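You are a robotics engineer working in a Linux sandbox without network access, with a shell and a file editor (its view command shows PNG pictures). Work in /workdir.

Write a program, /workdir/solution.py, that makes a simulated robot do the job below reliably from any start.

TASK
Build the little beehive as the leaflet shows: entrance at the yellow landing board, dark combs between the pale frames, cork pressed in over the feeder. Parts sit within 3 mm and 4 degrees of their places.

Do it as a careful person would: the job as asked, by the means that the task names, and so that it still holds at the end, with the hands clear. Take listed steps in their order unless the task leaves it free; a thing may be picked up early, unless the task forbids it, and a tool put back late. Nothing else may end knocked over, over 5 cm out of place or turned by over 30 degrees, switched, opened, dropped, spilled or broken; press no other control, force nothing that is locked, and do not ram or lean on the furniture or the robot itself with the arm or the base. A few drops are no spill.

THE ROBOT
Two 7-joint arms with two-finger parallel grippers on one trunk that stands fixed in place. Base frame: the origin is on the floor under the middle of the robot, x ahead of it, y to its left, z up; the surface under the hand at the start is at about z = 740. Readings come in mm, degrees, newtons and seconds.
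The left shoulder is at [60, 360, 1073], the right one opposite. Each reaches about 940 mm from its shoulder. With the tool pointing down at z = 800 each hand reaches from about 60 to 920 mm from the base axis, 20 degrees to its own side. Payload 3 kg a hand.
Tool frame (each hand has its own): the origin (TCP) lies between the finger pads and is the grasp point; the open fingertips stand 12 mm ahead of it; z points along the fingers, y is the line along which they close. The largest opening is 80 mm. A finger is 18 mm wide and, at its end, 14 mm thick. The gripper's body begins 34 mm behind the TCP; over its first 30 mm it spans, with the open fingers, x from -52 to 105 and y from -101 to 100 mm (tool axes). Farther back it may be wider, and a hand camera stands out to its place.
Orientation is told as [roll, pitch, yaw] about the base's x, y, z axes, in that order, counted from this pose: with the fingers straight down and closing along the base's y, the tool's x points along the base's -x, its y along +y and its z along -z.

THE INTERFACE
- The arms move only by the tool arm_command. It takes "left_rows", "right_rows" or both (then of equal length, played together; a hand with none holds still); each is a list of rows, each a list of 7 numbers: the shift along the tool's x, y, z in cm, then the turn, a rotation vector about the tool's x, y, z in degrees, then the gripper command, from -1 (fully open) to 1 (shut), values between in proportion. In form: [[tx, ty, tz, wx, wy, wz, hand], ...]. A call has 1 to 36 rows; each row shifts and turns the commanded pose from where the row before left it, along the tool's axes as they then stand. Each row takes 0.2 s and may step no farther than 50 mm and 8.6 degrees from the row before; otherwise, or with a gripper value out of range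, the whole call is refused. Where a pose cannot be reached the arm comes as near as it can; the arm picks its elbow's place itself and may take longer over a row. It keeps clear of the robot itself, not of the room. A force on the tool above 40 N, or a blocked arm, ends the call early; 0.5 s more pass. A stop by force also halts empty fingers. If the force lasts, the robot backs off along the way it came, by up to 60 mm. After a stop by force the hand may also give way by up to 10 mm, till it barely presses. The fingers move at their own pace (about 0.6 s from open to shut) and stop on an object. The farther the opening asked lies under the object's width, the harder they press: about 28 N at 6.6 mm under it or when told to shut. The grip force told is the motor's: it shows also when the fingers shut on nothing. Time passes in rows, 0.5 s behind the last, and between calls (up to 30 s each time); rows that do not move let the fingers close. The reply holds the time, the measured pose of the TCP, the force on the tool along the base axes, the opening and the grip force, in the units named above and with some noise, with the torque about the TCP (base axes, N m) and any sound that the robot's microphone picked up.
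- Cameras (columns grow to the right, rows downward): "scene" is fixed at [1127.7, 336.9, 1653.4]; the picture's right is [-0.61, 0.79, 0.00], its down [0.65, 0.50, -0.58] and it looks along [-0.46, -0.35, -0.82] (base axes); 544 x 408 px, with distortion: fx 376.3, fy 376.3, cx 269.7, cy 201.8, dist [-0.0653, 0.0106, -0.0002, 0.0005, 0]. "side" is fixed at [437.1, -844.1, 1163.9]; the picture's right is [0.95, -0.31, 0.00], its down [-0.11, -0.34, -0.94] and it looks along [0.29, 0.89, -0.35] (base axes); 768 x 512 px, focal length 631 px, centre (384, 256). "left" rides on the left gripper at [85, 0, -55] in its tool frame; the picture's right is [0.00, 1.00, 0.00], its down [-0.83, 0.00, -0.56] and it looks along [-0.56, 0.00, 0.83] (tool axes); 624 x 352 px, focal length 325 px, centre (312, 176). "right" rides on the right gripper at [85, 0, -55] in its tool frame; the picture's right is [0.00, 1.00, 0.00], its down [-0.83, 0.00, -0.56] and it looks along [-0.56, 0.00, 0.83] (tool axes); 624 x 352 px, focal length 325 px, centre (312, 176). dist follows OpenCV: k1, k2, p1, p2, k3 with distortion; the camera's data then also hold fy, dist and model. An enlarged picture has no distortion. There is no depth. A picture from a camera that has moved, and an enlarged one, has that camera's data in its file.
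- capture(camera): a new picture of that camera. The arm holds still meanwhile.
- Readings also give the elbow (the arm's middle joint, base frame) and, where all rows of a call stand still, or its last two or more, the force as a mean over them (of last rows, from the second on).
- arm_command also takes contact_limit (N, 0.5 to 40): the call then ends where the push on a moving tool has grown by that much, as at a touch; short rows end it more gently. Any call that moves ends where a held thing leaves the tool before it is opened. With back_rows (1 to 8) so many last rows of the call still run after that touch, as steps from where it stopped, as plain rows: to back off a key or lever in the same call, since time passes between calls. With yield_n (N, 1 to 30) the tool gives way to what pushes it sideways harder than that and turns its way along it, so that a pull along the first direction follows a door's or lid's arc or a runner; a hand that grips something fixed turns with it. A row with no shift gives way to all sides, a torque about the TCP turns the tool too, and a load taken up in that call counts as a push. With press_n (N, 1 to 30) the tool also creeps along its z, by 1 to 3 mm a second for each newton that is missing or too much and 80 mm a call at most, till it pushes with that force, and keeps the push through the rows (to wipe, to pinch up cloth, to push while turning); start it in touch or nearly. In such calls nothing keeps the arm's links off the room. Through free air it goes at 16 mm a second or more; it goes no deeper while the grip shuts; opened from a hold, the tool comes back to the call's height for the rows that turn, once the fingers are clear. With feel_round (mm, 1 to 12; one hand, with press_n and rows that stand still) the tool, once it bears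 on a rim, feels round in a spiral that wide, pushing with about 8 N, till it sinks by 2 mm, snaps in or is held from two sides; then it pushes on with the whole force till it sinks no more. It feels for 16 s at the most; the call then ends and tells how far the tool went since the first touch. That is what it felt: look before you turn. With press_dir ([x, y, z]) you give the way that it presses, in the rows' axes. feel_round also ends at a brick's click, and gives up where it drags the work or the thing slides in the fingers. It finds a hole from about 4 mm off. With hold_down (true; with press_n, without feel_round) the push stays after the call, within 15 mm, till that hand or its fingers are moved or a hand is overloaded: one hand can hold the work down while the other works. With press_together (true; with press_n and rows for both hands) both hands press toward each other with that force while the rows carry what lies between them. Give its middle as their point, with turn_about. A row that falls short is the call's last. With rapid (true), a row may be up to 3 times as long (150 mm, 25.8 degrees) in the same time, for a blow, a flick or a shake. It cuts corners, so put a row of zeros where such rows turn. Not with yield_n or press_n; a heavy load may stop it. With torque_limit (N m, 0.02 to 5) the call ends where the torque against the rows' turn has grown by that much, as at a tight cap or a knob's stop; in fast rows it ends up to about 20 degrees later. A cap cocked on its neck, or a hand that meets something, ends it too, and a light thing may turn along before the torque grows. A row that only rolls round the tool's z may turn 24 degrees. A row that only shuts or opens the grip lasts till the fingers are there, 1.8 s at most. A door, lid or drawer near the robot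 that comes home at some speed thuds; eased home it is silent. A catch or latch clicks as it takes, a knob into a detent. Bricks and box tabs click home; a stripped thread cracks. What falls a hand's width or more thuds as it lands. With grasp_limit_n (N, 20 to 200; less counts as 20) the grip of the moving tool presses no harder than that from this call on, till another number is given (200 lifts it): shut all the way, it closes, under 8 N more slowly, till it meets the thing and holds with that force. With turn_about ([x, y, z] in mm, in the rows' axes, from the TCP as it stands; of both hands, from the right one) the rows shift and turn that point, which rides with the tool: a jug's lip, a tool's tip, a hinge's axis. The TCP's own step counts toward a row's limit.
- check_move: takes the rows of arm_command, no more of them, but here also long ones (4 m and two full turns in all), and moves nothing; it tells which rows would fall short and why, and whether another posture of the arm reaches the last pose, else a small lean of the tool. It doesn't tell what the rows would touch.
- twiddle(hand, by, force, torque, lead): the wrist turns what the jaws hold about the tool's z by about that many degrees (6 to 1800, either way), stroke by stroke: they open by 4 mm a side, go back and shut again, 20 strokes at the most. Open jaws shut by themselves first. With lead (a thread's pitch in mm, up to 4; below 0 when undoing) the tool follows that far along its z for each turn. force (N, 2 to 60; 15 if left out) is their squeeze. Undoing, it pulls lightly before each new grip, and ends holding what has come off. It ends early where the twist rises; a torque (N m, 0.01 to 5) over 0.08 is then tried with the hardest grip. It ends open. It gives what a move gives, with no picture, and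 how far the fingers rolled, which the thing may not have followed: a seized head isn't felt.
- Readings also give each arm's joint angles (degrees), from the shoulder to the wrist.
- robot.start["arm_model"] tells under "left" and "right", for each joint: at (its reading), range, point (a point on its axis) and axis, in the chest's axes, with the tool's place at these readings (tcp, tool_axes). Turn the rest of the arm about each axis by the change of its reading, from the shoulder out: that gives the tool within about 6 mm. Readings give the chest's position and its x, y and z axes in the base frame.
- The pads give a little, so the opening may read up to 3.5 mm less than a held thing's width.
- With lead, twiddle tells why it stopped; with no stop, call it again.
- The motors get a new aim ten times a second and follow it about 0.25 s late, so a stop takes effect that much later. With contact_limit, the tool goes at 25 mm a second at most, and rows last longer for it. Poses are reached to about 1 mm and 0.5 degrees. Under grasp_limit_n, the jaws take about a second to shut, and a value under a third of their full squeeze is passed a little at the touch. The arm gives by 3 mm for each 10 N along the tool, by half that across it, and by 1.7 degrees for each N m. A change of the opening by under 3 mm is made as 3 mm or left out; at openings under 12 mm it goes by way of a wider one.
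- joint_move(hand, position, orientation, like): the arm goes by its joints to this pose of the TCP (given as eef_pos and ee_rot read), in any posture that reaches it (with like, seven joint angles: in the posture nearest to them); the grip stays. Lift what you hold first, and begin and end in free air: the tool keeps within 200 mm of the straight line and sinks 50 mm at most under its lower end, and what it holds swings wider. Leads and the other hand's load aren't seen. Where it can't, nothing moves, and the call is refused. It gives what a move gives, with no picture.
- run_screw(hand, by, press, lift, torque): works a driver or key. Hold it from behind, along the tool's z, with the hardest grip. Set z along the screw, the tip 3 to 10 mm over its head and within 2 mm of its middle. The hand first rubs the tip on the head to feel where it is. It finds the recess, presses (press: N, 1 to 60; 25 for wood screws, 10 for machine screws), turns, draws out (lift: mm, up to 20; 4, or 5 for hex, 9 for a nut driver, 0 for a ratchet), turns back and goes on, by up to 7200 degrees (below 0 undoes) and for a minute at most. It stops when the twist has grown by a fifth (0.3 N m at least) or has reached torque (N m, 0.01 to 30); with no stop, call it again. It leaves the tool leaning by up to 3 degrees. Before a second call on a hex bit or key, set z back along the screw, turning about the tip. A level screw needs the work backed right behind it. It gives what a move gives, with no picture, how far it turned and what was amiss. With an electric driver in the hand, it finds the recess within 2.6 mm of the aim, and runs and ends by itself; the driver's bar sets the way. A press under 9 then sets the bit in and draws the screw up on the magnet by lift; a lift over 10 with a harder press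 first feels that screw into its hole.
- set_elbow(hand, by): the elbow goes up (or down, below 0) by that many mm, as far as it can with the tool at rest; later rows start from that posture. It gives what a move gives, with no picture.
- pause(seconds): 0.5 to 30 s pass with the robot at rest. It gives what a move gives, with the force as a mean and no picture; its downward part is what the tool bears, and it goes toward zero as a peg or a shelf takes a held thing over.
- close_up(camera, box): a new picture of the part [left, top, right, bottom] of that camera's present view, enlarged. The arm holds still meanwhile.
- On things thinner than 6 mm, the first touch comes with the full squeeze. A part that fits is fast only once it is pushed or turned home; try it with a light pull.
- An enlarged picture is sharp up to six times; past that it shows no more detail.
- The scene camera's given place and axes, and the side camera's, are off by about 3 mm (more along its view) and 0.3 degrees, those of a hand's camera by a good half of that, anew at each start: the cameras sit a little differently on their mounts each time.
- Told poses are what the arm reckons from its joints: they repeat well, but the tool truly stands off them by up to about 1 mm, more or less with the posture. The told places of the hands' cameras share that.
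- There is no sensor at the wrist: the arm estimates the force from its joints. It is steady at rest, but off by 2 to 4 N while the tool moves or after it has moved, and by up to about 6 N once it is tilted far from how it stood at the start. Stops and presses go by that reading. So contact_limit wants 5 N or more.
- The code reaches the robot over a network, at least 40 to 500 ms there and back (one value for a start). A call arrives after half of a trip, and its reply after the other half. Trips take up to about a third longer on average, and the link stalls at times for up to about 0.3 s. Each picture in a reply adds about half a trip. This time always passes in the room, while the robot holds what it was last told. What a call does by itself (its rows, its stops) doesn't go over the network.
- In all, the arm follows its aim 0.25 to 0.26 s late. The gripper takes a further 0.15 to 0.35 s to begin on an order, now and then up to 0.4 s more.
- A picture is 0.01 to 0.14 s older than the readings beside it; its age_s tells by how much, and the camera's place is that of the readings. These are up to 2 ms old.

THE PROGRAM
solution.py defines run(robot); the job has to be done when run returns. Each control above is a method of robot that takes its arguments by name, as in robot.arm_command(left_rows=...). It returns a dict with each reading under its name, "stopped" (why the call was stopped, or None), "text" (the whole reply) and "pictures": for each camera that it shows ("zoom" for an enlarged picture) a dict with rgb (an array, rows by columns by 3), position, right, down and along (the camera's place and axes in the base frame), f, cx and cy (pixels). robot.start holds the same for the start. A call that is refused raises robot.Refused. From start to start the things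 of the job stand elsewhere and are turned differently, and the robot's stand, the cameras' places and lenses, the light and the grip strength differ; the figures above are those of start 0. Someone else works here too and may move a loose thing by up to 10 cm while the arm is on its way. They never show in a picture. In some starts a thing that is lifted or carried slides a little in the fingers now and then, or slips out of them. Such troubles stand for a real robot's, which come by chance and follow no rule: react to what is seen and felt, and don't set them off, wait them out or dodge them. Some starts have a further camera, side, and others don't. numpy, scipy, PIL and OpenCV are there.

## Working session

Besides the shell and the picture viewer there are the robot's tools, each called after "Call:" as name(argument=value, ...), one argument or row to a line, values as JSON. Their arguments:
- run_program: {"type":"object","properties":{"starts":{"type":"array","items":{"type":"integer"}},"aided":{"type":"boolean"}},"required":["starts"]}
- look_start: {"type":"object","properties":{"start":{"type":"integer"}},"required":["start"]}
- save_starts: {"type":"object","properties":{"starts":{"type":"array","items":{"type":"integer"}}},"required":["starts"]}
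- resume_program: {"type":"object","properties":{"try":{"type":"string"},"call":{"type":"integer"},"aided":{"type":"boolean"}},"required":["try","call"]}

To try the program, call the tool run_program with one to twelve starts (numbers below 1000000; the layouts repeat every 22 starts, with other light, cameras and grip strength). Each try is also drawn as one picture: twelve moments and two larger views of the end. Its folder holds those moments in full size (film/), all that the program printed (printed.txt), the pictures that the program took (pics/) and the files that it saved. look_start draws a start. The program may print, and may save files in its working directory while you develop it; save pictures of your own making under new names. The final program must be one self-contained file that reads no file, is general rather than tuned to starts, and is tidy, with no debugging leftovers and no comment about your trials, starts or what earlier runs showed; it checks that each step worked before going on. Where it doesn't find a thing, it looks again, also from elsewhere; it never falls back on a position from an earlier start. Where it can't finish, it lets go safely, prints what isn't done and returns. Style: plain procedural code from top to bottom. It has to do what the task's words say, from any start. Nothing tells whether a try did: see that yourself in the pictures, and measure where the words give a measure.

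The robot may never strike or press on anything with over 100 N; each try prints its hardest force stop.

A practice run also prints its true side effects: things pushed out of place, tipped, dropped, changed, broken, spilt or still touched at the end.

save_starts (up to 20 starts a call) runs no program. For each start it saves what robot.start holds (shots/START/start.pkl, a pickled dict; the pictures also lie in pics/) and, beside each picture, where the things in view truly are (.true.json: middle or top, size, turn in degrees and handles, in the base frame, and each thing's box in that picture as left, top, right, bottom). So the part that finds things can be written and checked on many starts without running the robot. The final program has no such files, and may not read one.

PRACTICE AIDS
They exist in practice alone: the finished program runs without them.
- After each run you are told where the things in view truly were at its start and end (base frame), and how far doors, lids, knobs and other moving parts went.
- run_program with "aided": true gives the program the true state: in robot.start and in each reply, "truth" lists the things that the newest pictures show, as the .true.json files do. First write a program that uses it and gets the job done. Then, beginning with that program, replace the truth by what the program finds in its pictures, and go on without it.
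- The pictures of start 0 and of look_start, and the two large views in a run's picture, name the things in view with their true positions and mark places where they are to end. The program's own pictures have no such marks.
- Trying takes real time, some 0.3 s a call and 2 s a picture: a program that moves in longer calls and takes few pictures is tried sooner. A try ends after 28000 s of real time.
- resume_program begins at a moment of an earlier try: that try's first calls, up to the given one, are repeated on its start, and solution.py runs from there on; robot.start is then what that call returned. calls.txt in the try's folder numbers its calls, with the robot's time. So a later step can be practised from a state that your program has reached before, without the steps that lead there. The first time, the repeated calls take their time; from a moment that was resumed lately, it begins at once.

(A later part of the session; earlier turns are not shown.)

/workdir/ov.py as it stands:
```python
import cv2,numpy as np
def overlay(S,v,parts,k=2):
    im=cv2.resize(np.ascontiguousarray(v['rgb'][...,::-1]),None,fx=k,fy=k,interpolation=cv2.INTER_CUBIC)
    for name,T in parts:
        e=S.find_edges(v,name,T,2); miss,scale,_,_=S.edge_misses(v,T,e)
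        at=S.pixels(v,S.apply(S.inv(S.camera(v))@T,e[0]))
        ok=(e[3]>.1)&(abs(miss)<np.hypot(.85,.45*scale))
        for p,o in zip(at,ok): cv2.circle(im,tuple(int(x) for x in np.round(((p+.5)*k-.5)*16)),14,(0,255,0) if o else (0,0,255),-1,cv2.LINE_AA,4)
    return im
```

```bash
cd /workdir && cat src/8_steps.py src/9_dev.py exp/common.py exp/drops.py
```

```text
# ---------------------------------------------------------------- step 1: the floor

def plan_drag(ignore):
    """The floor's poses on a clear way to a place where both hands reach all of it, and the least gap on that way."""
    start = np.r_[places["floor"][:2, 3], heading(places["floor"])]
    outline = shape_of("floor")["points"]
    outline = outline[outline[:, 2] < 20][::3] * (1, 1, 0) + (0, 0, 15)
    square = 90 * np.sign(start[2])
    shares = np.linspace(0, 1, 13)[1:, None]
    options = []
    for end in grid([645, 665, 685], np.arange(-30, 61, 10), square + np.array([-10, 0, 10])):
        for bend in (1, 0.4, 2.5):
            way = start + (end - start) * shares ** np.array([1, bend, bend])
            poses = twist(np.c_[way[:, :2], np.full(12, TABLE), np.zeros((12, 2)), way[:, 2]])
            room = gap(apply(poses, outline), ["floor", *ignore]).min(1)
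            merit = (4 * min(room.min(), 12) + min(room[-1], 35) - 0.15 * abs(end[0] - 665) - 0.15 * abs(end[1] - 10)
                     - 0.3 * abs(end[2] - square + 10) - (bend != 1))
            options.append((merit, poses, room.min()))
    return max(options, key=lambda option: option[0])[1:]


def draw_near(robot, side, name, seats=()):
    """Takes the floor by a post and slides it toward the robot."""
    hand = hands[side]
    hand["grip"] = 1 - 50 / 40
    options = []
    for x, y, yaw, tilt in grid(both(95), both(65), both(90), [0, 10, 20, 30, 40]):
        grasp = pose((x, y, 112), pitch=-tilt, yaw=yaw) @ DOWN
        T = places[name] @ grasp
        options.append((tilt + max(0, stretch(side, T @ shift(z=-70)) - 690) * 3 + abs(wrist_turn(side, T)) * 0.2
                        + 0.05 * norm(T[:3, 3] - shoulder(side)), grasp))
    grasp = min(options, key=lambda option: option[0])[1]
    travel(robot, side, drawn_in(side, places[name] @ grasp @ shift(z=-140)))
    if not (see_again(robot, side, name) and move(robot, side, places[name] @ grasp @ shift(z=-50))
            and confirm(name, look(robot, side))):
        raise Setback("the floor is not where it was")
    level(name)
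    way = plan_drag([])[0]
    there = move(robot, side, places[name] @ grasp, step=8, contact_limit=12)
    try:
        if there and set_opening(robot, side, 0) and abs(hand["opening"] - 24) < 4:
            hand.update(holds=name, held=inv(grasp))
            move(robot, side, *(way @ grasp), step=9)
    finally:
        hand["holds"] = None
        astray.discard(name)
        set_opening(robot, side, 50)
        move(robot, side, hand["aim"] @ shift(z=-50), step=15)
        level(name)
    if apart(places[name], way[-1])[0] > 15:
        raise Setback("the floor did not come along")


def prepare_floor(robot):
    calibrate(robot, "left", "cover", (-140, -60, 30))
    travel(robot, "left", viewpoint("left", middle("cork"), 270, -30))
    if not confirm("cork", look(robot, "left")):
        stand_back(robot, OTHER[locate(robot, "left", "cork")])
    attempt(robot, set_aside, "left", "cover")
    if plan_drag([])[1] < 6 and plan_drag(["cork"])[1] > plan_drag([])[1]:
        attempt(robot, set_aside, "left", "cork")
    attempt(robot, draw_near, "left", "floor")
    calibrate(robot, "left", "floor", (60, 0, -70, -140))
    stand_back(robot, "left")
    calibrate(robot, "right", "floor", (-140, -70, 60, 0))


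# ---------------------------------------------------------------- watching the hive

IN_HAND = np.array([10, 0.4, 10, 0.15, 8, 0.4])     # a flat part, which may slide between the pads
BY_KNOB = np.array([3, 3, 5, 4, 4, 3])


def watch(robot, side, yaw, slant):
    """Sends the other hand to where its camera sees the hive and what this hand holds over it."""
    hands[OTHER[side]]["grip"] = -1.0
    goal = viewpoint(OTHER[side], apply(places["floor"], (0, 0, 150)), 500, yaw * SIGN[side], slant)
    if apart(goal, hands[OTHER[side]]["aim"])[0] > 30:
        travel(robot, OTHER[side], goal, TABLE + 340)


def measure(robot, side, name, likely, doubt, others):
    """Measures the hive, and a part in or over it, in pictures of both hands. Tells whether the part was seen.

    likely() gives the part's likeliest pose and others() those that it may have gone to, once the hive is measured.
    """
    corners = np.r_[apply(places["floor"], grid(both(107), both(77), [70, 125])),
                    apply(places[name], grid(*shape_of(name)["bounds"].T))]
    views = [look(robot, side), look_closely(robot, OTHER[side], corners)]
    eye_doubts = {side: EYE_DOUBT, OTHER[side]: 2 * EYE_DOUBT}
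    if not see_hive(views[1]):
        found = find_hive(look(robot, OTHER[side]))
        raise Setback("the hive has moved" if found else "the hive is not to be seen")
    level("floor")
    floor = places["floor"]
    move_hive(*fit_together(views, [("floor", floor, HIVE, floor)], (5, 4, 3, 2), eye_doubts))
    T, share = track(name, likely(), views, doubt, others(), places[name])
    if share > 0.4:
        hive, T = fit_together(views, [("floor", floor, HIVE, places["floor"]), (name, likely(), doubt, T)],
                               (3, 2, 1.5), eye_doubts)
        move_hive(hive)
        places[name] = T
    trace("measure", name, untwist(inv(likely()) @ T), share, "each", [edge_share(n, U, [v]) for n, U in ((name, T), ("floor", places["floor"])) for v in views], places["floor"])
    return share > 0.4


def see_held(robot, side):
    """Measures how the part sits in the fingers, where it may have slid or swung."""
    hand = hands[side]
    name = hand["holds"]
    if kind(name) == "long wall" and hand["opening"] < 12:      # the pads have left the rail
        hand["taken"][1, 3] = 0
    slides = grid(np.arange(-12, 13, 1.5), [0], np.arange(-6, 27, 1.5), [0], np.arange(-24, 25, 1.5), [0])
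    if not measure(robot, side, name, lambda: hand["tool"] @ hand["taken"], BY_KNOB if name in ROUND else IN_HAND,
                   lambda: hand["tool"] @ twist(slides) @ hand["taken"]):
        raise Setback(f"no clear view of the {name} in the hand")
    hand["held"] = inv(hand["tool"]) @ places[name]


def hover(robot, side, seat, height):
    """Brings the held part over its seat, and measures both the hive and how the part sits in the fingers."""
    for up in (height + 25, height):
        travel(robot, side, carry(side, places["floor"] @ shift(z=up) @ seat), CLEAR_Z + 20 if up > height else TABLE)
        see_held(robot, side)


def check_seat(robot, side, name, seat):
    """Looks whether a part that has been let go sits in its place."""
    astray.add(name)
    travel(robot, side, raised(hands[side]["aim"], CLEAR_Z + 30))
    places[name] = places["floor"] @ seat
    jams = grid([0], [0], np.arange(0, 100, 1.5), [0], np.arange(-9, 9.1, 1.5), [0])
    seen = measure(robot, side, name, lambda: places["floor"] @ seat, np.array([5, 5, 20, 0.7, 5, 3]),
                   lambda: places["floor"] @ seat @ twist(jams))
    trace("seat", name, off_seat(name, seat))
    if not seen or off_seat(name, seat) > 3.5:
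        raise Setback(f"the {name} does not sit in its place")
    astray.discard(name)
    built[name] = seat


def settle(robot, side, T, tip):
    """Brings the held part to T, closely at its point tip."""
    hand = hands[side]
    move(robot, side, carry(side, T), step=12, rest=2)
    for _ in range(3):
        miss = apply(T, tip) - apply(places[hand["holds"]], tip)
        if norm(miss) < 0.6:
            break
        move(robot, side, shift(*0.8 * miss) @ hand["aim"], rest=2)


def bring(robot, side, name, seats):
    """Sees to it that the hand holds the part, and gives the seat that suits the wrist best."""
    if not hands[side]["holds"]:
        take(robot, side, name, [places["floor"] @ seat for seat in seats])
    return min(seats, key=lambda seat: abs(wrist_turn(side, carry(side, places["floor"] @ seat))))


# ---------------------------------------------------------------- steps 2 to 7: walls and frames

def ease_in(robot, side, mouth, corner, stages, **options):
    """Works the held part into its opening by way of one lower corner. Tells whether it met no stop.

    With the part at mouth, that corner is level with the rim. A stage gives the corner's offsets toward its
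    own end, toward its own face and upward, and the part's tilts toward that end and that face.
    """
    end, face = np.sign(corner[:2])

    def at(along, across, up, tip, tilt):
        return mouth @ pose(corner + (end * along, face * across, up), -face * tilt, end * tip) @ shift(*-corner)

    settle(robot, side, at(*stages[0]), corner)
    error = shift(*(hands[side]["aim"] - carry(side, at(*stages[0])))[:3, 3] * 0.5)
    path = []
    for a, b in zip(np.array(stages[:-1], float), np.array(stages[1:], float)):
        count = int(np.ceil(abs((b - a) / (1, 1, 1.2, 0.6, 3)).max()))
        path += [error @ carry(side, at(*a + (b - a) * (k + 1) / count)) for k in range(count)]
        path += path[-1:]
    return follow(robot, side, path, **options)


def toward_shoulder(side, T):
    """The sign of a part's face that looks toward the shoulder."""
    return np.sign(T[:3, 1] @ (shoulder(side) - T[:3, 3]))


def fit_wall(robot, side, name, seats):
    watch(robot, side, 25 if name in LONG_WALLS else 60, 60)
    seat = bring(robot, side, name, seats)
    hover(robot, side, seat, 120)
    mouth = places["floor"] @ shift(z=105) @ seat
    corner = np.array([shape_of(name)["bounds"][1, 0], 4.5 * toward_shoulder(side, mouth), -105])
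    tip = np.degrees(3 / corner[0])
    if not ease_in(robot, side, mouth, corner,
                   [(-2, -2, 4, tip, 25), (-2, -2, -2, tip, 25), (1.5, -2, -2, tip, 25), (1.2, -2, -2, 0, 25),
                    (1.0, 0.6, -2, 0, 25), (0.8, 1, -3, 0, 10), (0.5, 0.8, -6, 0, 0), (0.2, 0.3, -14, 0, 0)],
                   contact_limit=10):
        raise Setback(f"the {name} met a post")
    see_held(robot, side)
    miss = untwist(inv(seat) @ in_hive(name))
    trace("entered", miss)
    if miss[2] > 96 or abs(miss[:2]).max() > 3.5:
        raise Setback(f"the {name} missed its grooves")
    move(robot, side, shift(z=-miss[2]) @ hands[side]["aim"], step=5, contact_limit=10)
    trace("down", untwist(inv(seat) @ in_hive(name)))
    if in_hive(name)[2, 3] > seat[2, 3] + 25:
        raise Setback(f"the {name} jammed in its grooves")
    let_go(robot, side)
    check_seat(robot, side, name, seat)


def fit_frame(robot, side, name, seats):
    watch(robot, side, 70, 52)
    seat = bring(robot, side, name, seats)
    hover(robot, side, seat, 112)
    if not move(robot, side, carry(side, places["floor"] @ shift(z=29) @ seat), step=5, contact_limit=8):
        raise Setback(f"the {name} met something in the hive")
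    see_held(robot, side)
    inward = -np.sign(seat[0, 3] * seat[0, 1]) * (name == "feeder")
    across = 1.2 * abs(inward)
    ease_in(robot, side, places["floor"] @ shift(z=19) @ seat, np.array([60.5, 1e-3 * (inward or 1), -10]),
            [(-1.5, across, 4, 2.5, 0), (-1.5, across, -2.5, 2.5, 0), (0.8, across, -2.5, 2.5, 0),
             (0.8, across, -3.5, 0, 0), (0.2, across, -9, 0, 0)], contact_limit=8)
    see_held(robot, side)
    miss = untwist(inv(seat) @ in_hive(name))
    trace("entered", miss)
    if miss[2] > 14 or abs(miss[:2]).max() > 3.5 or abs(miss[4]) > 3:
        raise Setback(f"the {name} did not go between the walls")
    let_go(robot, side, 4.5)
    check_seat(robot, side, name, seat)


# ---------------------------------------------------------------- steps 8 to 10: cover, cork and roof

def fit_lid(robot, side, name, seats):
    height = {"cover": 6, "roof": 18}[name]     # how far the lid goes down into or over the hive
    watch(robot, side, 50, 58)
    seat = bring(robot, side, name, seats)
    hover(robot, side, seat, height + 10)
    settle(robot, side, places["floor"] @ shift(z=height + 3) @ seat, np.zeros(3))
    move(robot, side, shift(z=-height - 4) @ hands[side]["aim"], step=1.5, contact_limit=7)
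    trace("down", untwist(inv(seat) @ in_hive(name)))
    if in_hive(name)[2, 3] > seat[2, 3] + 4:
        raise Setback(f"the {name} did not go down")
    let_go(robot, side)
    check_seat(robot, side, name, seat)


def press_home(robot, side, T):
    """Presses with shut fingers at T, harder and harder. Tells whether something snapped in."""
    move(robot, side, shift(z=6) @ T, step=10)
    for depth in range(6, 34, 3):
        went = move(robot, side, shift(z=-depth) @ T, step=1, rest=3)
        snapped = "snap" in hands[side]["heard"]
        if snapped or not went:
            break
    move(robot, side, shift(z=30) @ T, step=10)
    return snapped


def fit_cork(robot, side, name, seats):
    hand, yaw = hands[side], -45 * SIGN[side]
    watch(robot, side, 50, 58)
    seat = bring(robot, side, name, seats)
    travel(robot, side, pose(apply(places["floor"] @ seat, (0, 0, 95)), yaw=yaw) @ DOWN)
    for up in (23, 8):
        see_held(robot, side)
        hole = apply(fit("cover", places["cover"], [look(robot, side)], HIVE)[0], (64, 0, 12))
        move(robot, side, shift(*hole + (0, 0, up) - places[name][:3, 3]) @ hand["aim"], rest=2)
    settle(robot, side, shift(*hole + (0, 0, 2) - places[name][:3, 3]) @ places[name], np.zeros(3))
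    move(robot, side, shift(z=-14) @ hand["aim"], step=1, contact_limit=8)
    trace("cork", places[name][:3, 3] - hole, hand["force"])
    if places[name][2, 3] > hole[2] - 5:
        raise Setback("the cork missed its hole")
    let_go(robot, side)
    astray.add(name)
    set_opening(robot, side, 0)
    on_top = pose(hole + (0, 0, 26.5), yaw=yaw) @ DOWN
    if not press_home(robot, side, on_top) and not press_home(robot, side, on_top):
        print("The cork has had the hardest push, but was not heard to snap in.")
    set_opening(robot, side, 60)
    travel(robot, side, viewpoint(side, hole, 200, yaw, 55))
    places[name], share = fit(name, places["floor"] @ seat, [look(robot, side)], np.array([3, 3, 5, 1, 1, 0.01]))
    trace("seat", name, off_seat(name, seat), share)
    if share < SURE or off_seat(name, seat) > 3:
        raise Setback("the cork does not sit in its hole")
    astray.discard(name)
    built[name] = seat


# ---------------------------------------------------------------- the whole job

def steps():
    """The leaflet's steps from the second on: how, with which hand, which part, and its seats in the floor's axes."""
    walls = sorted(LONG_WALLS, key=lambda name: places[name][0, 3])
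    grooves = sorted([pose((0, -66, 125)), pose((0, 66, 125), yaw=180)], key=lambda seat: (places["floor"] @ seat)[0, 3])
    return [*((fit_wall, "left", name, [seat]) for name, seat in zip(walls, grooves)),
            *((fit_wall, "left", name, [pose((x, 0, 125), yaw=yaw) for yaw in both(90)])
              for name, x in (("entrance wall", -96), ("vent wall", 96))),
            *((fit_frame, "right", name, [pose((x, 0, 116), yaw=yaw) for yaw in both(90)])
              for name, x in zip(FRAMES, (64, 0, -32, 32, -64))),
            (fit_lid, "left", "cover", [pose((0, 0, 119))]),
            (fit_cork, "left", "cork", [pose((64, 0, 120), yaw=yaw) for yaw in range(0, 360, 30)]),
            (fit_lid, "right", "roof", [pose((0, 0, 113), yaw=yaw) for yaw in (0, 180)])]


def build(robot):
    stand_back(robot, "left")
    survey(robot, "right", ["roof"] + FRAMES)
    stand_back(robot, "right")
    survey(robot, "left", ["cover", "floor"] + WALLS + ["cork"])
    note_stand("frame stand", FRAMES)
    note_stand("wall stand", WALLS)
    prepare_floor(robot)
    for step in steps():
        attempt(robot, *step)


def run(robot):
    for side in SIGN:
        hands[side] = {"mount": np.zeros(6), "gain": np.ones(3), "calibrated": False, "grip": -1.0, "holds": None, "failed": []}
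    note(robot.start)
    for hand in hands.values():
        hand["aim"], hand["posture"] = hand["tool"], hand["joints"].tolist()
    try:
        build(robot)
    except (GiveUp, Setback, robot.Refused) as trouble:
        print(f"Stopped: {trouble}")
    for side in SIGN:
        try:
            put_away(robot, side)
            stand_back(robot, side)
        except (Setback, robot.Refused) as trouble:
            print(f"The {side} arm is not back: {trouble}")
    undone = [name for name in [*WALLS, *FRAMES, "cover", "cork", "roof"] if name not in built]
    print("Not fitted: " + ", ".join(undone) if undone else "The hive is built.")


CALLS = [0]
HOOK = [None]
INJECT = {}     # dev only: part -> number of carried rows after which the fingers are opened, to practise recovery
SNAPS = {}


def trace(tag, *args):
    def show(a):
        if isinstance(a, np.ndarray) and a.shape == (4, 4):
            return str(np.r_[a[:3, 3], Rotation.from_matrix(a[:3, :3]).as_euler("xyz", degrees=True)].round(1))
        if isinstance(a, list) and a and isinstance(a[0], dict):
            return ""
        if isinstance(a, (np.ndarray, list)):
            return str(np.round(a, 2))
        return f"{a:.2f}" if isinstance(a, (float, np.floating)) else str(a)
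    import warnings
    warnings.simplefilter("ignore")
    np.set_printoptions(suppress=True, linewidth=200)
    if tag == "follow":
        side, reply, n = args
        h = hands[side]
        sound = [l for l in reply["text"].split("\n") if any(k in l for k in ("sound", "heard", "thud", "click", "microphone"))]
        print(f"  #{CALLS[0]} t{reply['time']} {side[0]} n{n}", show(h["tool"] @ DOWN), "err", untwist(inv(h["aim"]) @ h["tool"]).round(1),
              "F", h["force"], "w", h["opening"], (reply["stopped"] or "")[:80], *sound)
    else:
        print(f"#{CALLS[0]}", tag, *map(show, args))
    if tag == "locate":
        import copy
        SNAPS[("locate", CALLS[0])] = (args[0], args[1], args[2], snapshot())
    if HOOK[0]:
        HOOK[0](tag, args)


def snapshot():
    import copy
    return copy.deepcopy({"places": places, "hands": hands, "built": built, "astray": astray, "waited": waited})


_recover, _attempt = recover, attempt


def recover(robot, side, name, seats):
    print(f"#{CALLS[0]} RECOVER {name}")
    SNAPS[("recover", CALLS[0])] = (side, name, seats, snapshot())
    return _recover(robot, side, name, seats)


def attempt(robot, step, side, name, seats=()):
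    print(f"#{CALLS[0]} STEP {name}")
    SNAPS[("step", CALLS[0])] = (side, name, seats, snapshot())
    return _attempt(robot, step, side, name, seats)


class Counted:
    def __init__(self, robot):
        self.robot, self.log = robot, []

    def raw(self, name, kw):
        try:
            r = getattr(self.robot, name)(**kw)
        except self.robot.Refused as e:
            self.log.append((name, {"refused": str(e), "pictures": {}}))
            CALLS[0] += 1
            raise
        CALLS[0] += 1
        self.log.append((name, {**r, "pictures": {k: {q: v for q, v in p.items() if q != "rgb"} for k, p in r.get("pictures", {}).items()}}))
        return r

    def __getattr__(self, name):
        if name in ("start", "Refused"):
            return getattr(self.robot, name)

        def call(**kw):
            for side, hand in hands.items():
                rows = kw.get(side + "_rows")
                if name == "arm_command" and rows and hand["holds"] in INJECT:
                    left = INJECT[hand["holds"]]
                    INJECT[hand["holds"]] -= len(rows)
                    if left < len(rows):
                        del INJECT[hand["holds"]]
                        rows = (rows + [[0.0] * 7] * 4)[:min(left + 4, 36)]
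                        rows = [r[:6] + [1.0 if k < left else 1 - (hand["opening"] + 24) / 40] for k, r in enumerate(rows)]
                        print(f"#{CALLS[0]} INJECT {hand['holds']}")
                        self.raw(name, {side + "_rows": rows})
                        return {**self.raw(name, {side + "_rows": [[0.0] * 6 + [1.0]]}), "stopped": "injected"}
            return self.raw(name, kw)
        return call


_run = run


def run(robot):
    import pickle
    counted = Counted(robot)
    try:
        _run(counted)
    except Exception:
        import traceback
        print(traceback.format_exc())
    print(" " * 2400)
    if not getattr(robot, "__dict__", {}).get("replay"):
        pickle.dump(({k: v for k, v in robot.start.items() if k != "pictures"}, counted.log), open("replies.pkl", "wb"))
        pickle.dump(SNAPS, open("snaps.pkl", "wb"))
def begin(robot):
    for side in SIGN:
        hands[side] = {"mount": np.zeros(6), "gain": np.ones(3), "calibrated": True, "failed": [], "grip": -1.0, "holds": None}
    note(robot.start)
    for side, hand in hands.items():
        hand["aim"], hand["posture"] = hand["tool"], [14.0, 3.8, 4.8, 121.2, -0.4, 55.0, 19.0]
        hand["grip"] = float(np.clip(1 - hand["opening"] / 40, -1, 1))


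def truth(robot, name, cam="scene"):
    r = robot.capture(camera=cam)
    t = r["truth"]
    t = t["things"] if isinstance(t, dict) else t
    out = [x for x in t if x["name"] == name]
    print("TRUTH", [{k: v for k, v in x.items() if k != "box"} for x in out])
    return out[0] if out else None
_whole = _run


def _run(robot):
    dice = np.random.default_rng(int(robot.start["pictures"]["scene"]["rgb"].astype(int).sum()))
    for group in (WALLS, FRAMES, ["cover", "cork", "roof"]):
        INJECT[group[dice.integers(len(group))]] = int(dice.integers(9, 26))
    print("PLAN", INJECT)
    _whole(robot)
```

```bash
cd /workdir && cat tloose.py drops.py replay.py && ls runs | tail -40
```

```text
import sys,time,pickle,numpy as np,cv2
import solution as S, drops
from ov import overlay
from multiprocessing import Pool
cv2.setNumThreads(1)
C=list(drops.cases())
args=[a for a in sys.argv[1:] if a.isdigit()]
NV=3 if 'v3' in sys.argv else 4
OPT=[]; TT=pickle.load(open('v/loose_truth.pkl','rb'))
S.trace=lambda tag,*a: OPT.append(a) if tag=='option' else None
def err(name,T,U):
    c=np.concatenate(S.shape_of(name)['corners']); A,B=S.apply(T,c),S.apply(U,c)
    return np.linalg.norm(A[:,None]-B,axis=2).min(1).max()
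def one(k):
    run,call,x=C[k]
    side,name,seats,vs,t,target=drops.setup(run,call,x); vs=vs[:NV]
    if S.built and np.linalg.norm(target-S.places['floor'][:2,3])<200: S.see_hive(vs[1])
    guesses=[S.places[name],S.waited.get(name,S.places[name]),*(S.places['floor']@s for s in seats[:2])]
    OPT.clear(); t0=time.time(); T,m=S.search_loose(name,vs,guesses); t0=time.time()-t0
    c=S.apply(T,S.shape_of(name)['bounds'].mean(0)); tilt=S.angle_of(T[2,2])
    q=min(t,key=lambda q:np.linalg.norm(c-q['centre']))
    d=np.linalg.norm(c-q['centre']); ok=err(name,T,TT[k])<5
    print(k,name,f'merit {m:.2f} d {d:.1f} tilt {tilt:.0f}/{q["tilt"]} yaw {np.degrees(np.arctan2(T[1,0],T[0,0])):.0f}/{q["yaw"]} {t0:.0f}s','' if ok else 'WRONG',flush=True)
    if 'verbose' in sys.argv or not ok:
        ev=[S.evidence_in(v,name) for v in vs]; sk=S.skin_of(S.shape_of(name),np.random.default_rng(0))
        print(k,'   truth',np.round([S.edge_share(name,TT[k],vs),*np.ravel(S.skin_match(sk,vs,ev,TT[k][None])),S.overlap(name,TT[k])],3),*[f'|e{err(name,o[0],TT[k]):.0f} '+' '.join(f'{x:.2f}' if i!=1 else f'{x:.3f}' for i,x in enumerate(o[1:5])) for o in sorted(OPT,key=lambda o:-o[-1])[:3]])
    if args: cv2.imwrite(f'v/l{k}.png',np.vstack([np.hstack([overlay(S,v,[(name,T)],1.25) for v in vs[i:i+2]]) for i in (0,NV-2)]))
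    return ok,T,[(err(name,o[0],TT[k]),*o[1:]) for o in OPT]
if __name__=='__main__':
    ks=list(map(int,args)) or range(len(C))
    with Pool(2) as p: R=p.map(one,ks,1)
    print(sum(r[0] for r in R),'of',len(R))
    pickle.dump(dict(zip(ks,R)),open('v/loose_last.pkl','wb'))
import pickle,glob,numpy as np,cv2,copy
import solution as S, views
TN={'floor':'hive floor','cover':'inner cover','roof':'hive roof','comb':'comb frame','pale frame':'foundation frame','feeder':'frame feeder'}
def cases(pattern='runs/025_*'):
    for run in sorted(glob.glob(pattern)):
        sn=pickle.load(open(run+'/snaps.pkl','rb'))
        for (tag,call),x in sn.items():
            if tag=='drop': yield run.split('/')[1],call,x
def setup(run,call,x):
    side,name,seats,snap,t,target=x
    V=views.load(run,S); ks=[k for k in sorted(V) if k<call][-4:]
    S.places.clear(); S.places.update(snap['places']); S.built.clear(); S.built.update(snap['built']); S.waited.clear(); S.waited.update(snap['waited'])
    for s in S.hands: S.hands[s].update(copy.deepcopy(snap['hands'][s])); S.hands[s]['holds']=None
    vs=[V[k]() for k in ks]
    t=t['things'] if isinstance(t,dict) else t
    t=[q for q in t if q['name']==TN.get(S.kind(name),S.kind(name))]
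    others=[S.middle(o) for o in S.places if o!=name and S.kind(o)==S.kind(name)]
    t=[q for q in t if all(np.linalg.norm(np.array(q['centre'])-m)>12 for m in others)]
    return side,name,seats,vs,t,target
if __name__=='__main__':
    ims=[]
    for k,(run,call,x) in enumerate(cases()):
        side,name,seats,vs,t,target=setup(run,call,x)
        print(k,run,call,name,target.round(),[(q['centre'],q['yaw'],q['tilt']) for q in t])
        im=cv2.resize(np.ascontiguousarray(vs[3]['rgb'][...,::-1]),None,fx=.62,fy=.62,interpolation=cv2.INTER_AREA); cv2.putText(im,f'{k} {name}',(4,14),0,.5,(0,0,255),1); ims.append(im)
    while len(ims)%4: ims.append(ims[0]*0)
    cv2.imwrite('v/a.png',np.vstack([np.hstack(ims[k:k+4]) for k in range(0,len(ims),4)]))
"""replay.py RUN [until] [show=call,call..] [cur]: replays the run's own solution.py (or the current one) on the recorded replies."""
import sys,pickle,glob,cv2,numpy as np,importlib.util,json
run=sys.argv[1]; until=int(sys.argv[2]) if len(sys.argv)>2 else 10**6
show=set(map(int,sys.argv[3].split(','))) if len(sys.argv)>3 else set()
spec=importlib.util.spec_from_file_location('S','solution.py' if 'cur' in sys.argv else f'runs/{run}/solution.py'); S=importlib.util.module_from_spec(spec); spec.loader.exec_module(S)
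from ov import overlay
start,log=pickle.load(open(f'runs/{run}/replies.pkl','rb'))
start['pictures']={f.split('_')[-1][:-4]:{'rgb':cv2.imread(f)[...,::-1]} for f in glob.glob(f'runs/{run}/pics/000_*.png')}
pics=[f for f in sorted(glob.glob(f'runs/{run}/pics/*.png'),key=lambda f:int(f.split('/')[-1].split('_')[0])) if not f.split('/')[-1].startswith('000')]
class End(BaseException): pass
class R:
    class Refused(Exception): pass
    def __init__(s): s.start=start; s.k=0; s.p=0; s.replay=True
    def __getattr__(s,name):
        def call(**kw):
            if s.k>=min(len(log),until): raise End()
            n,r=log[s.k]; s.k+=1
            if n!=name: print('DIVERGED',s.k,n,name); raise End()
            if 'refused' in r: raise s.Refused(r['refused'])
            for p in r.get('pictures',{}).values(): p['rgb']=cv2.imread(pics[s.p])[...,::-1]; s.p+=1
            return r
        return call
VIEWS=[]
vo=S.view_of
def view_of(p,side):
    v=vo(p,side); v['rgb']=p['rgb']; VIEWS.append(v); del VIEWS[:-6]; return v
S.view_of=view_of
def hook(tag,args):
    c=S.CALLS[0]
    if c in show and tag in('measure','confirm','locate'):
        name=args[0]
        if tag=='measure': ims=[overlay(S,v,[(name,S.places[name]),('floor',S.places['floor'])]) for v in VIEWS[-2:]]
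        elif tag=='locate': ims=[overlay(S,v,[(name,args[1])]) for v in args[3]]
        else: ims=[overlay(S,VIEWS[-1],[(name,args[1])])]
        cv2.imwrite(f'v/r{c}.png',np.vstack(ims))
S.HOOK[0]=hook
if __name__=='__main__':
    try: S.run(R())
    except End: pass
017_start4
018_start47
018_start51
019_start52
019_start53
019_start54
019_start55
019_start56
019_start57
019_start58
019_start59
019_start60
019_start61
019_start62
019_start63
020_start47
021_start47
022_start47
023_start47
024_start47
025_start1000
025_start1001
025_start1002
025_start1003
025_start1004
025_start1005
025_start1006
025_start1007
026_start1000
026_start1008
026_start1009
026_start1010
026_start1011
026_start1012
026_start1013
026_start1014
026_start1015
026_start1016
026_start1017
026_start1018
```

Call:
run_program(
  starts=[64,65,66,67],
)

```text
start 64: the program ran to its end; ended at 800 s after 414 calls; force stops 0; side effects: none; picture: runs/027_start64/film.png
truly, at the start (base frame, mm): hive floor middle [863.0, -11.0, 802.0], turned -91.0 degrees; long wall middle [811.0, 290.0, 802.0], turned 95.0 degrees; long wall middle [863.0, 295.0, 802.0], turned 95.0 degrees; entrance wall middle [711.0, 282.0, 802.0], turned -85.0 degrees; vent wall middle [763.0, 286.0, 802.0], turned -85.0 degrees; foundation frame middle [626.0, -378.0, 794.0], turned 0.0 degrees; comb frame middle [627.0, -228.0, 794.0], turned 0.0 degrees; comb frame middle [627.0, -178.0, 794.0], turned 0.0 degrees; foundation frame middle [626.0, -328.0, 794.0], turned 0.0 degrees; frame feeder middle [626.0, -278.0, 794.0], turned 0.0 degrees; inner cover middle [654.0, 12.0, 757.0], turned -82.0 degrees; hive roof middle [807.0, -283.0, 780.0], turned -91.0 degrees; cork middle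 [627.0, 175.0, 752.0], turned -109.0 degrees; slotted stand middle [626.0, -278.0, 754.0], turned 0.0 degrees
truly, at the end (base frame, mm): hive floor middle [687.0, 16.0, 802.0], turned -100.0 degrees; long wall middle [622.0, 7.0, 812.0], turned -100.0 degrees; long wall middle [746.0, -14.0, 812.0], turned 80.0 degrees; entrance wall middle [700.0, 91.0, 812.0], turned -10.0 degrees; vent wall middle [667.0, -98.0, 812.0], turned -10.0 degrees; foundation frame middle [695.0, 60.0, 812.0], turned -10.0 degrees; comb frame middle [689.0, 28.0, 812.0], turned -10.0 degrees; comb frame middle [684.0, -4.0, 812.0], turned -10.0 degrees; foundation frame middle [679.0, -35.0, 812.0], turned -10.0 degrees; frame feeder middle [673.0, -66.0, 812.0], turned -10.0 degrees; inner cover middle [685.0, -3.0, 876.0], turned -100.0 degrees; hive roof middle [684.0, -4.0, 893.0], turned -100.0 degrees; cork middle [674.0, -66.0, 873.0], turned -71.0 degrees
     0.2    0. ] err [-0.1 -0.1  0.2  0.   0.2  0. ] F [-1.6  1.2 -1.1] w 27.8 
The hive is built.

start 65: the program ran to its end; ended at 835 s after 395 calls; force stops 0; side effects: none; picture: runs/027_start65/film.png
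truly, at the start (base frame, mm): hive floor middle [881.0, 12.0, 802.0], turned -97.0 degrees; long wall middle [804.0, 336.0, 802.0], turned 90.0 degrees; long wall middle [856.0, 336.0, 802.0], turned 90.0 degrees; entrance wall middle [703.0, 336.0, 802.0], turned -90.0 degrees; vent wall middle [755.0, 336.0, 802.0], turned -90.0 degrees; foundation frame middle [622.0, -364.0, 794.0], turned 1.0 degrees; comb frame middle [619.0, -214.0, 794.0], turned 1.0 degrees; comb frame middle [618.0, -164.0, 794.0], turned 1.0 degrees; foundation frame middle [621.0, -314.0, 794.0], turned 1.0 degrees; frame feeder middle [620.0, -264.0, 794.0], turned 1.0 degrees; inner cover middle [693.0, -6.0, 757.0], turned -88.0 degrees; hive roof middle [860.0, -308.0, 780.0], turned -87.0 degrees; cork middle [572.0, 147.0, 752.0], turned -96.0 degrees; slotted stand middle [620.0, -264.0, 754.0], turned 1.0 degrees; slotted stand middle [781.0, 336.0, 754.0], turned -90.0 degrees
truly, at the end (base frame, mm): hive floor middle [688.0, 27.0, 802.0], turned -100.0 degrees; long wall middle [623.0, 18.0, 812.0], turned -100.0 degrees; long wall middle [746.0, -3.0, 812.0], turned 80.0 degrees; entrance wall middle [702.0, 102.0, 812.0], turned -10.0 degrees; vent wall middle [668.0, -87.0, 812.0], turned -10.0 degrees; foundation frame middle [696.0, 71.0, 812.0], turned -10.0 degrees; comb frame middle [690.0, 38.0, 812.0], turned -10.0 degrees; comb frame middle [684.0, 7.0, 812.0], turned -10.0 degrees; foundation frame middle [678.0, -24.0, 812.0], turned -10.0 degrees; frame feeder middle [673.0, -55.0, 812.0], turned -10.0 degrees; inner cover middle [685.0, 8.0, 876.0], turned -100.0 degrees; hive roof middle [684.0, 8.0, 893.0], turned -100.0 degrees; cork middle [674.0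, -55.0, 873.0], turned -100.0 degrees
1    0.2   -0. ] err [-0.1  0.  -0.3  0.1  0.2 -0. ] F [-0.1  0.5  2. ] w 27.8 
The hive is built.

start 66: the program ran to its end; ended at 953 s after 366 calls; force stops 0; side effects: none; picture: runs/027_start66/film.png
truly, at the start (base frame, mm): hive floor middle [846.0, 10.0, 802.0], turned -96.0 degrees; long wall middle [729.0, 327.0, 802.0], turned 115.0 degrees; long wall middle [777.0, 349.0, 802.0], turned 115.0 degrees; entrance wall middle [638.0, 285.0, 802.0], turned -65.0 degrees; vent wall middle [685.0, 307.0, 802.0], turned -65.0 degrees; foundation frame middle [616.0, -391.0, 794.0], turned -5.0 degrees; comb frame middle [628.0, -241.0, 794.0], turned -5.0 degrees; comb frame middle [632.0, -191.0, 794.0], turned -5.0 degrees; foundation frame middle [620.0, -341.0, 794.0], turned -5.0 degrees; frame feeder middle [624.0, -291.0, 794.0], turned -5.0 degrees; inner cover middle [644.0, 11.0, 757.0], turned -82.0 degrees; hive roof middle [828.0, -302.0, 780.0], turned -90.0 degrees; cork middle [705.0, 164.0, 752.0], turned -85.0 degrees; slotted stand middle [624.0, -291.0, 754.0], turned -5.0 degrees; slotted stand middle [709.0, 318.0, 754.0], turned -65.0 degrees
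truly, at the end (base frame, mm): hive floor middle [671.0, -12.0, 802.0], turned -100.0 degrees; long wall middle [605.0, -20.0, 812.0], turned -100.0 degrees; long wall middle [729.0, -42.0, 812.0], turned 80.0 degrees; entrance wall middle [684.0, 63.0, 812.0], turned -10.0 degrees; vent wall middle [887.0, 182.0, 744.0], turned 175.0 degrees; foundation frame middle [616.0, -391.0, 794.0], turned -5.0 degrees; comb frame middle [628.0, -241.0, 794.0], turned -5.0 degrees; comb frame middle [632.0, -191.0, 794.0], turned -5.0 degrees; foundation frame middle [620.0, -341.0, 794.0], turned -5.0 degrees; frame feeder middle [624.0, -291.0, 794.0], turned -5.0 degrees; inner cover middle [761.0, 580.0, 757.0], turned 0.0 degrees; hive roof middle [828.0, -302.0, 780.0], turned -90.0 degrees; cork middle [726.0, 126.0, 755.0], turned -97.0 degrees
39.9 
Not fitted: vent wall, feeder, comb 1, comb 2, pale frame 1, pale frame 2, cover, cork, roof

start 67: the program ran to its end; ended at 889 s after 397 calls; force stops 0; side effects: none; picture: runs/027_start67/film.png
truly, at the start (base frame, mm): hive floor middle [854.0, 30.0, 802.0], turned -106.0 degrees; long wall middle [796.0, 333.0, 802.0], turned 114.0 degrees; long wall middle [844.0, 353.0, 802.0], turned 114.0 degrees; entrance wall middle [704.0, 292.0, 802.0], turned -66.0 degrees; vent wall middle [752.0, 313.0, 802.0], turned -66.0 degrees; foundation frame middle [628.0, -435.0, 794.0], turned -4.0 degrees; comb frame middle [639.0, -285.0, 794.0], turned -4.0 degrees; comb frame middle [642.0, -236.0, 794.0], turned -4.0 degrees; foundation frame middle [632.0, -385.0, 794.0], turned -4.0 degrees; frame feeder middle [635.0, -335.0, 794.0], turned -4.0 degrees; inner cover middle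 [635.0, -11.0, 757.0], turned -94.0 degrees; hive roof middle [856.0, -269.0, 780.0], turned -93.0 degrees; cork middle [627.0, 196.0, 752.0], turned -92.0 degrees; slotted stand middle [635.0, -335.0, 754.0], turned -4.0 degrees; slotted stand middle [776.0, 324.0, 754.0], turned -66.0 degrees
truly, at the end (base frame, mm): hive floor middle [671.0, 16.0, 802.0], turned -100.0 degrees; long wall middle [606.0, 7.0, 812.0], turned -100.0 degrees; long wall middle [729.0, -14.0, 812.0], turned 80.0 degrees; entrance wall middle [684.0, 91.0, 812.0], turned -10.0 degrees; vent wall middle [651.0, -98.0, 812.0], turned -10.0 degrees; foundation frame middle [663.0, -35.0, 812.0], turned -10.0 degrees; comb frame middle [667.0, -4.0, 812.0], turned -10.0 degrees; comb frame middle [674.0, 27.0, 812.0], turned -10.0 degrees; foundation frame middle [678.0, 60.0, 812.0], turned -10.0 degrees; frame feeder middle [658.0, -66.0, 812.0], turned -10.0 degrees; inner cover middle [666.0, -3.0, 876.0], turned -100.0 degrees; hive roof middle [668.0, -3.0, 893.0], turned -100.0 degrees; cork middle [655.0, -66.0, 873.0], turned -89.0 degrees
1   -0.1   -0. ] err [ 0.2  0.2  0.5  0.1 -0.1  0. ] F [ 2.5 -1.5 -0.6] w 27.7 
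The hive is built.
```

```bash
cd /workdir
cp -r src src_ctx7; grep -n "RECOVER\|Setback\|Stopped\|locate\|makeshift\|proper\|slide\|refused\|reach" runs/027_start66/printed.txt | grep -v option | cut -c1-260 | head -70
```

```text
22:#15 reach every row is in reach
171:Setback: the vent wall slipped out of the fingers
172:#149 RECOVER vent wall
200:#159 locate vent wall [656.2  84.5 774.6 -73.9   2.5 161.9] 0.89 
201:#159 proper inf -178.34
202:#159 makeshift 0 260
203:#159 slide [672.7 133.5 777.8 180.    0.   90. ] [621.5 180.5 777.8 180.    0.   87.9] 69.51 170.74
233:#172 locate vent wall [641.3 100.4 770.5 -75.8   1.6 164.6] 0.88 
234:#172 proper inf -190.77
235:#172 makeshift 0 260
236:#172 slide [655.3 150.5 775.1 180.    0.   90. ] [605.6 170.9 775.1 180.    0.   70.6] 63.58 143.04
266:#185 locate vent wall [626.2 100.9 770.6 -74.8   0.1 174.2] 0.91 
267:#185 proper inf -189.34
268:#185 makeshift 0 260
269:#185 slide [631.4 152.5 774.  180.    0.   90. ] [590.1 189.6 774.  180.    0.   57.2] 65.01 138.96
299:#198 locate vent wall [586.6 114.7 744.5 -90.    0.3 171.2] 0.81 
300:#198 proper inf -190.27
301:#198 makeshift 0 260
302:#198 slide [597.  181.4 761.1 180.    0.  150. ] [ 562.5  170.   761.1 -180.     0.    68.8] 93.96 93.96
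336:#214 locate vent wall [574.  115.8 744.8 -89.7   0.4 166.8] 0.86 
337:#214 proper inf -190.27
338:#214 makeshift 0 260
339:#214 slide [589.4 181.5 761.1 180.    0.  150. ] [562.5 170.  761.1 180.    0.   73.2] 85.93 85.93
373:#230 locate vent wall [563.9 119.  744.9 -89.6   0.3 163.4] 0.85 
374:#230 proper inf -99.45
375:#230 makeshift 0 260
376:#230 slide [583.3 183.7 761.1 180.    0.  150. ] [562.5 170.  761.1 180.    0.   76.6] 79.83 79.83
410:#246 locate vent wall [559.  119.7 744.1 -89.7   0.3 161.4] 0.90 
411:#246 proper inf -99.45
412:#246 makeshift 6 260
413:#246 slide [580.5 183.7 761.1 180.    0.  150. ] [562.5 170.  761.1 180.    0.   78.6] 76.78 76.78
443:#259 locate vent wall [550.5 122.2 744.9 -89.7   0.4 158.5] 0.93 
444:#259 proper inf -99.45
445:#259 makeshift 15 259.52 [ 46.6   0.  -12.5 180.  -60.  180. ] 9 [ 606.1  478.8  827.1 -127.5    0.   159.6]
449:#262 reach every row is in reach
451:#264 reach every row is in reach
458:#271 refused it found no way there; nothing moved
459:Setback: the left arm found no posture for its way
461:#273 refused it found no way there; nothing moved
462:Setback: the left arm found no posture for its way
464:#275 refused it found no way there; nothing moved
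465:Setback: the left arm found no posture for its way
467:#277 refused it found no way there; nothing moved
468:Setback: the left arm found no posture for its way
470:#279 refused it found no way there; nothing moved
471:Setback: the left arm found no posture for its way
497:#288 locate vent wall [891.8 234.6 744.6 -89.8  -0.2  -4.6] 0.85 
520:#294 locate vent wall [891.3 234.9 744.5 -89.9  -0.1  -4.6] 0.78 
521:#294 proper inf -99.45
522:#294 makeshift 0 260
523:#294 slide [896.9 181.4 763.8 180.  -25.   -0. ] [737.6 185.2 763.8 180.  -25.    3.8] 159.46 408.98
524:#295 reach left hand would fall short: row 7, 8, 9, 10, 11, 12, 13, 14, 15 (row 7: the arm is stretched; short by 10.0 mm and 12.0 degrees; another posture of the arm reaches the last pose)
525:Setback: the left arm would fall short
526:#296 reach every row is in reach
556:#310 locate vent wall [893.4 233.6 743.8 -89.7  -0.4  -4.5] 0.79 
579:#316 locate vent wall [891.3 234.7 744.9 -89.8  -0.   -4.6] 0.84 
580:#316 proper inf -99.45
581:#316 makeshift 0 260
582:#316 slide [897.  181.2 763.8 180.  -25.   -0. ] [737.6 185.1 763.8 180.  -25.    3.8] 159.47 408.97
583:#317 reach left hand would fall short: row 7, 8, 9, 10, 11, 12, 13, 14, 15 (row 7: the arm is stretched; short by 11.0 mm and 13.0 degrees; another posture of the arm reaches the last pose)
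584:Setback: the left arm would fall short
607:#324 locate vent wall [891.2 235.1 745.1 -89.7   0.1  -4.5] 0.80 
608:#324 proper inf -99.45
609:#324 makeshift 0 260
610:#324 slide [897.  181.5 763.8 180.  -25.   -0. ] [737.6 185.4 763.8 180.  -25.    3.8] 159.47 408.91
611:#325 reach left hand would fall short: row 7, 8, 9, 10, 11, 12, 13, 14, 15 (row 7: the arm is stretched; short by 10.0 mm and 12.0 degrees; another posture of the arm reaches the last pose)
612:Setback: the left arm would fall short
635:#332 locate vent wall [891.3 235.  744.9 -89.7  -0.1  -4.5] 0.80 
636:#332 proper inf -99.45
637:#332 makeshift 0 260
```

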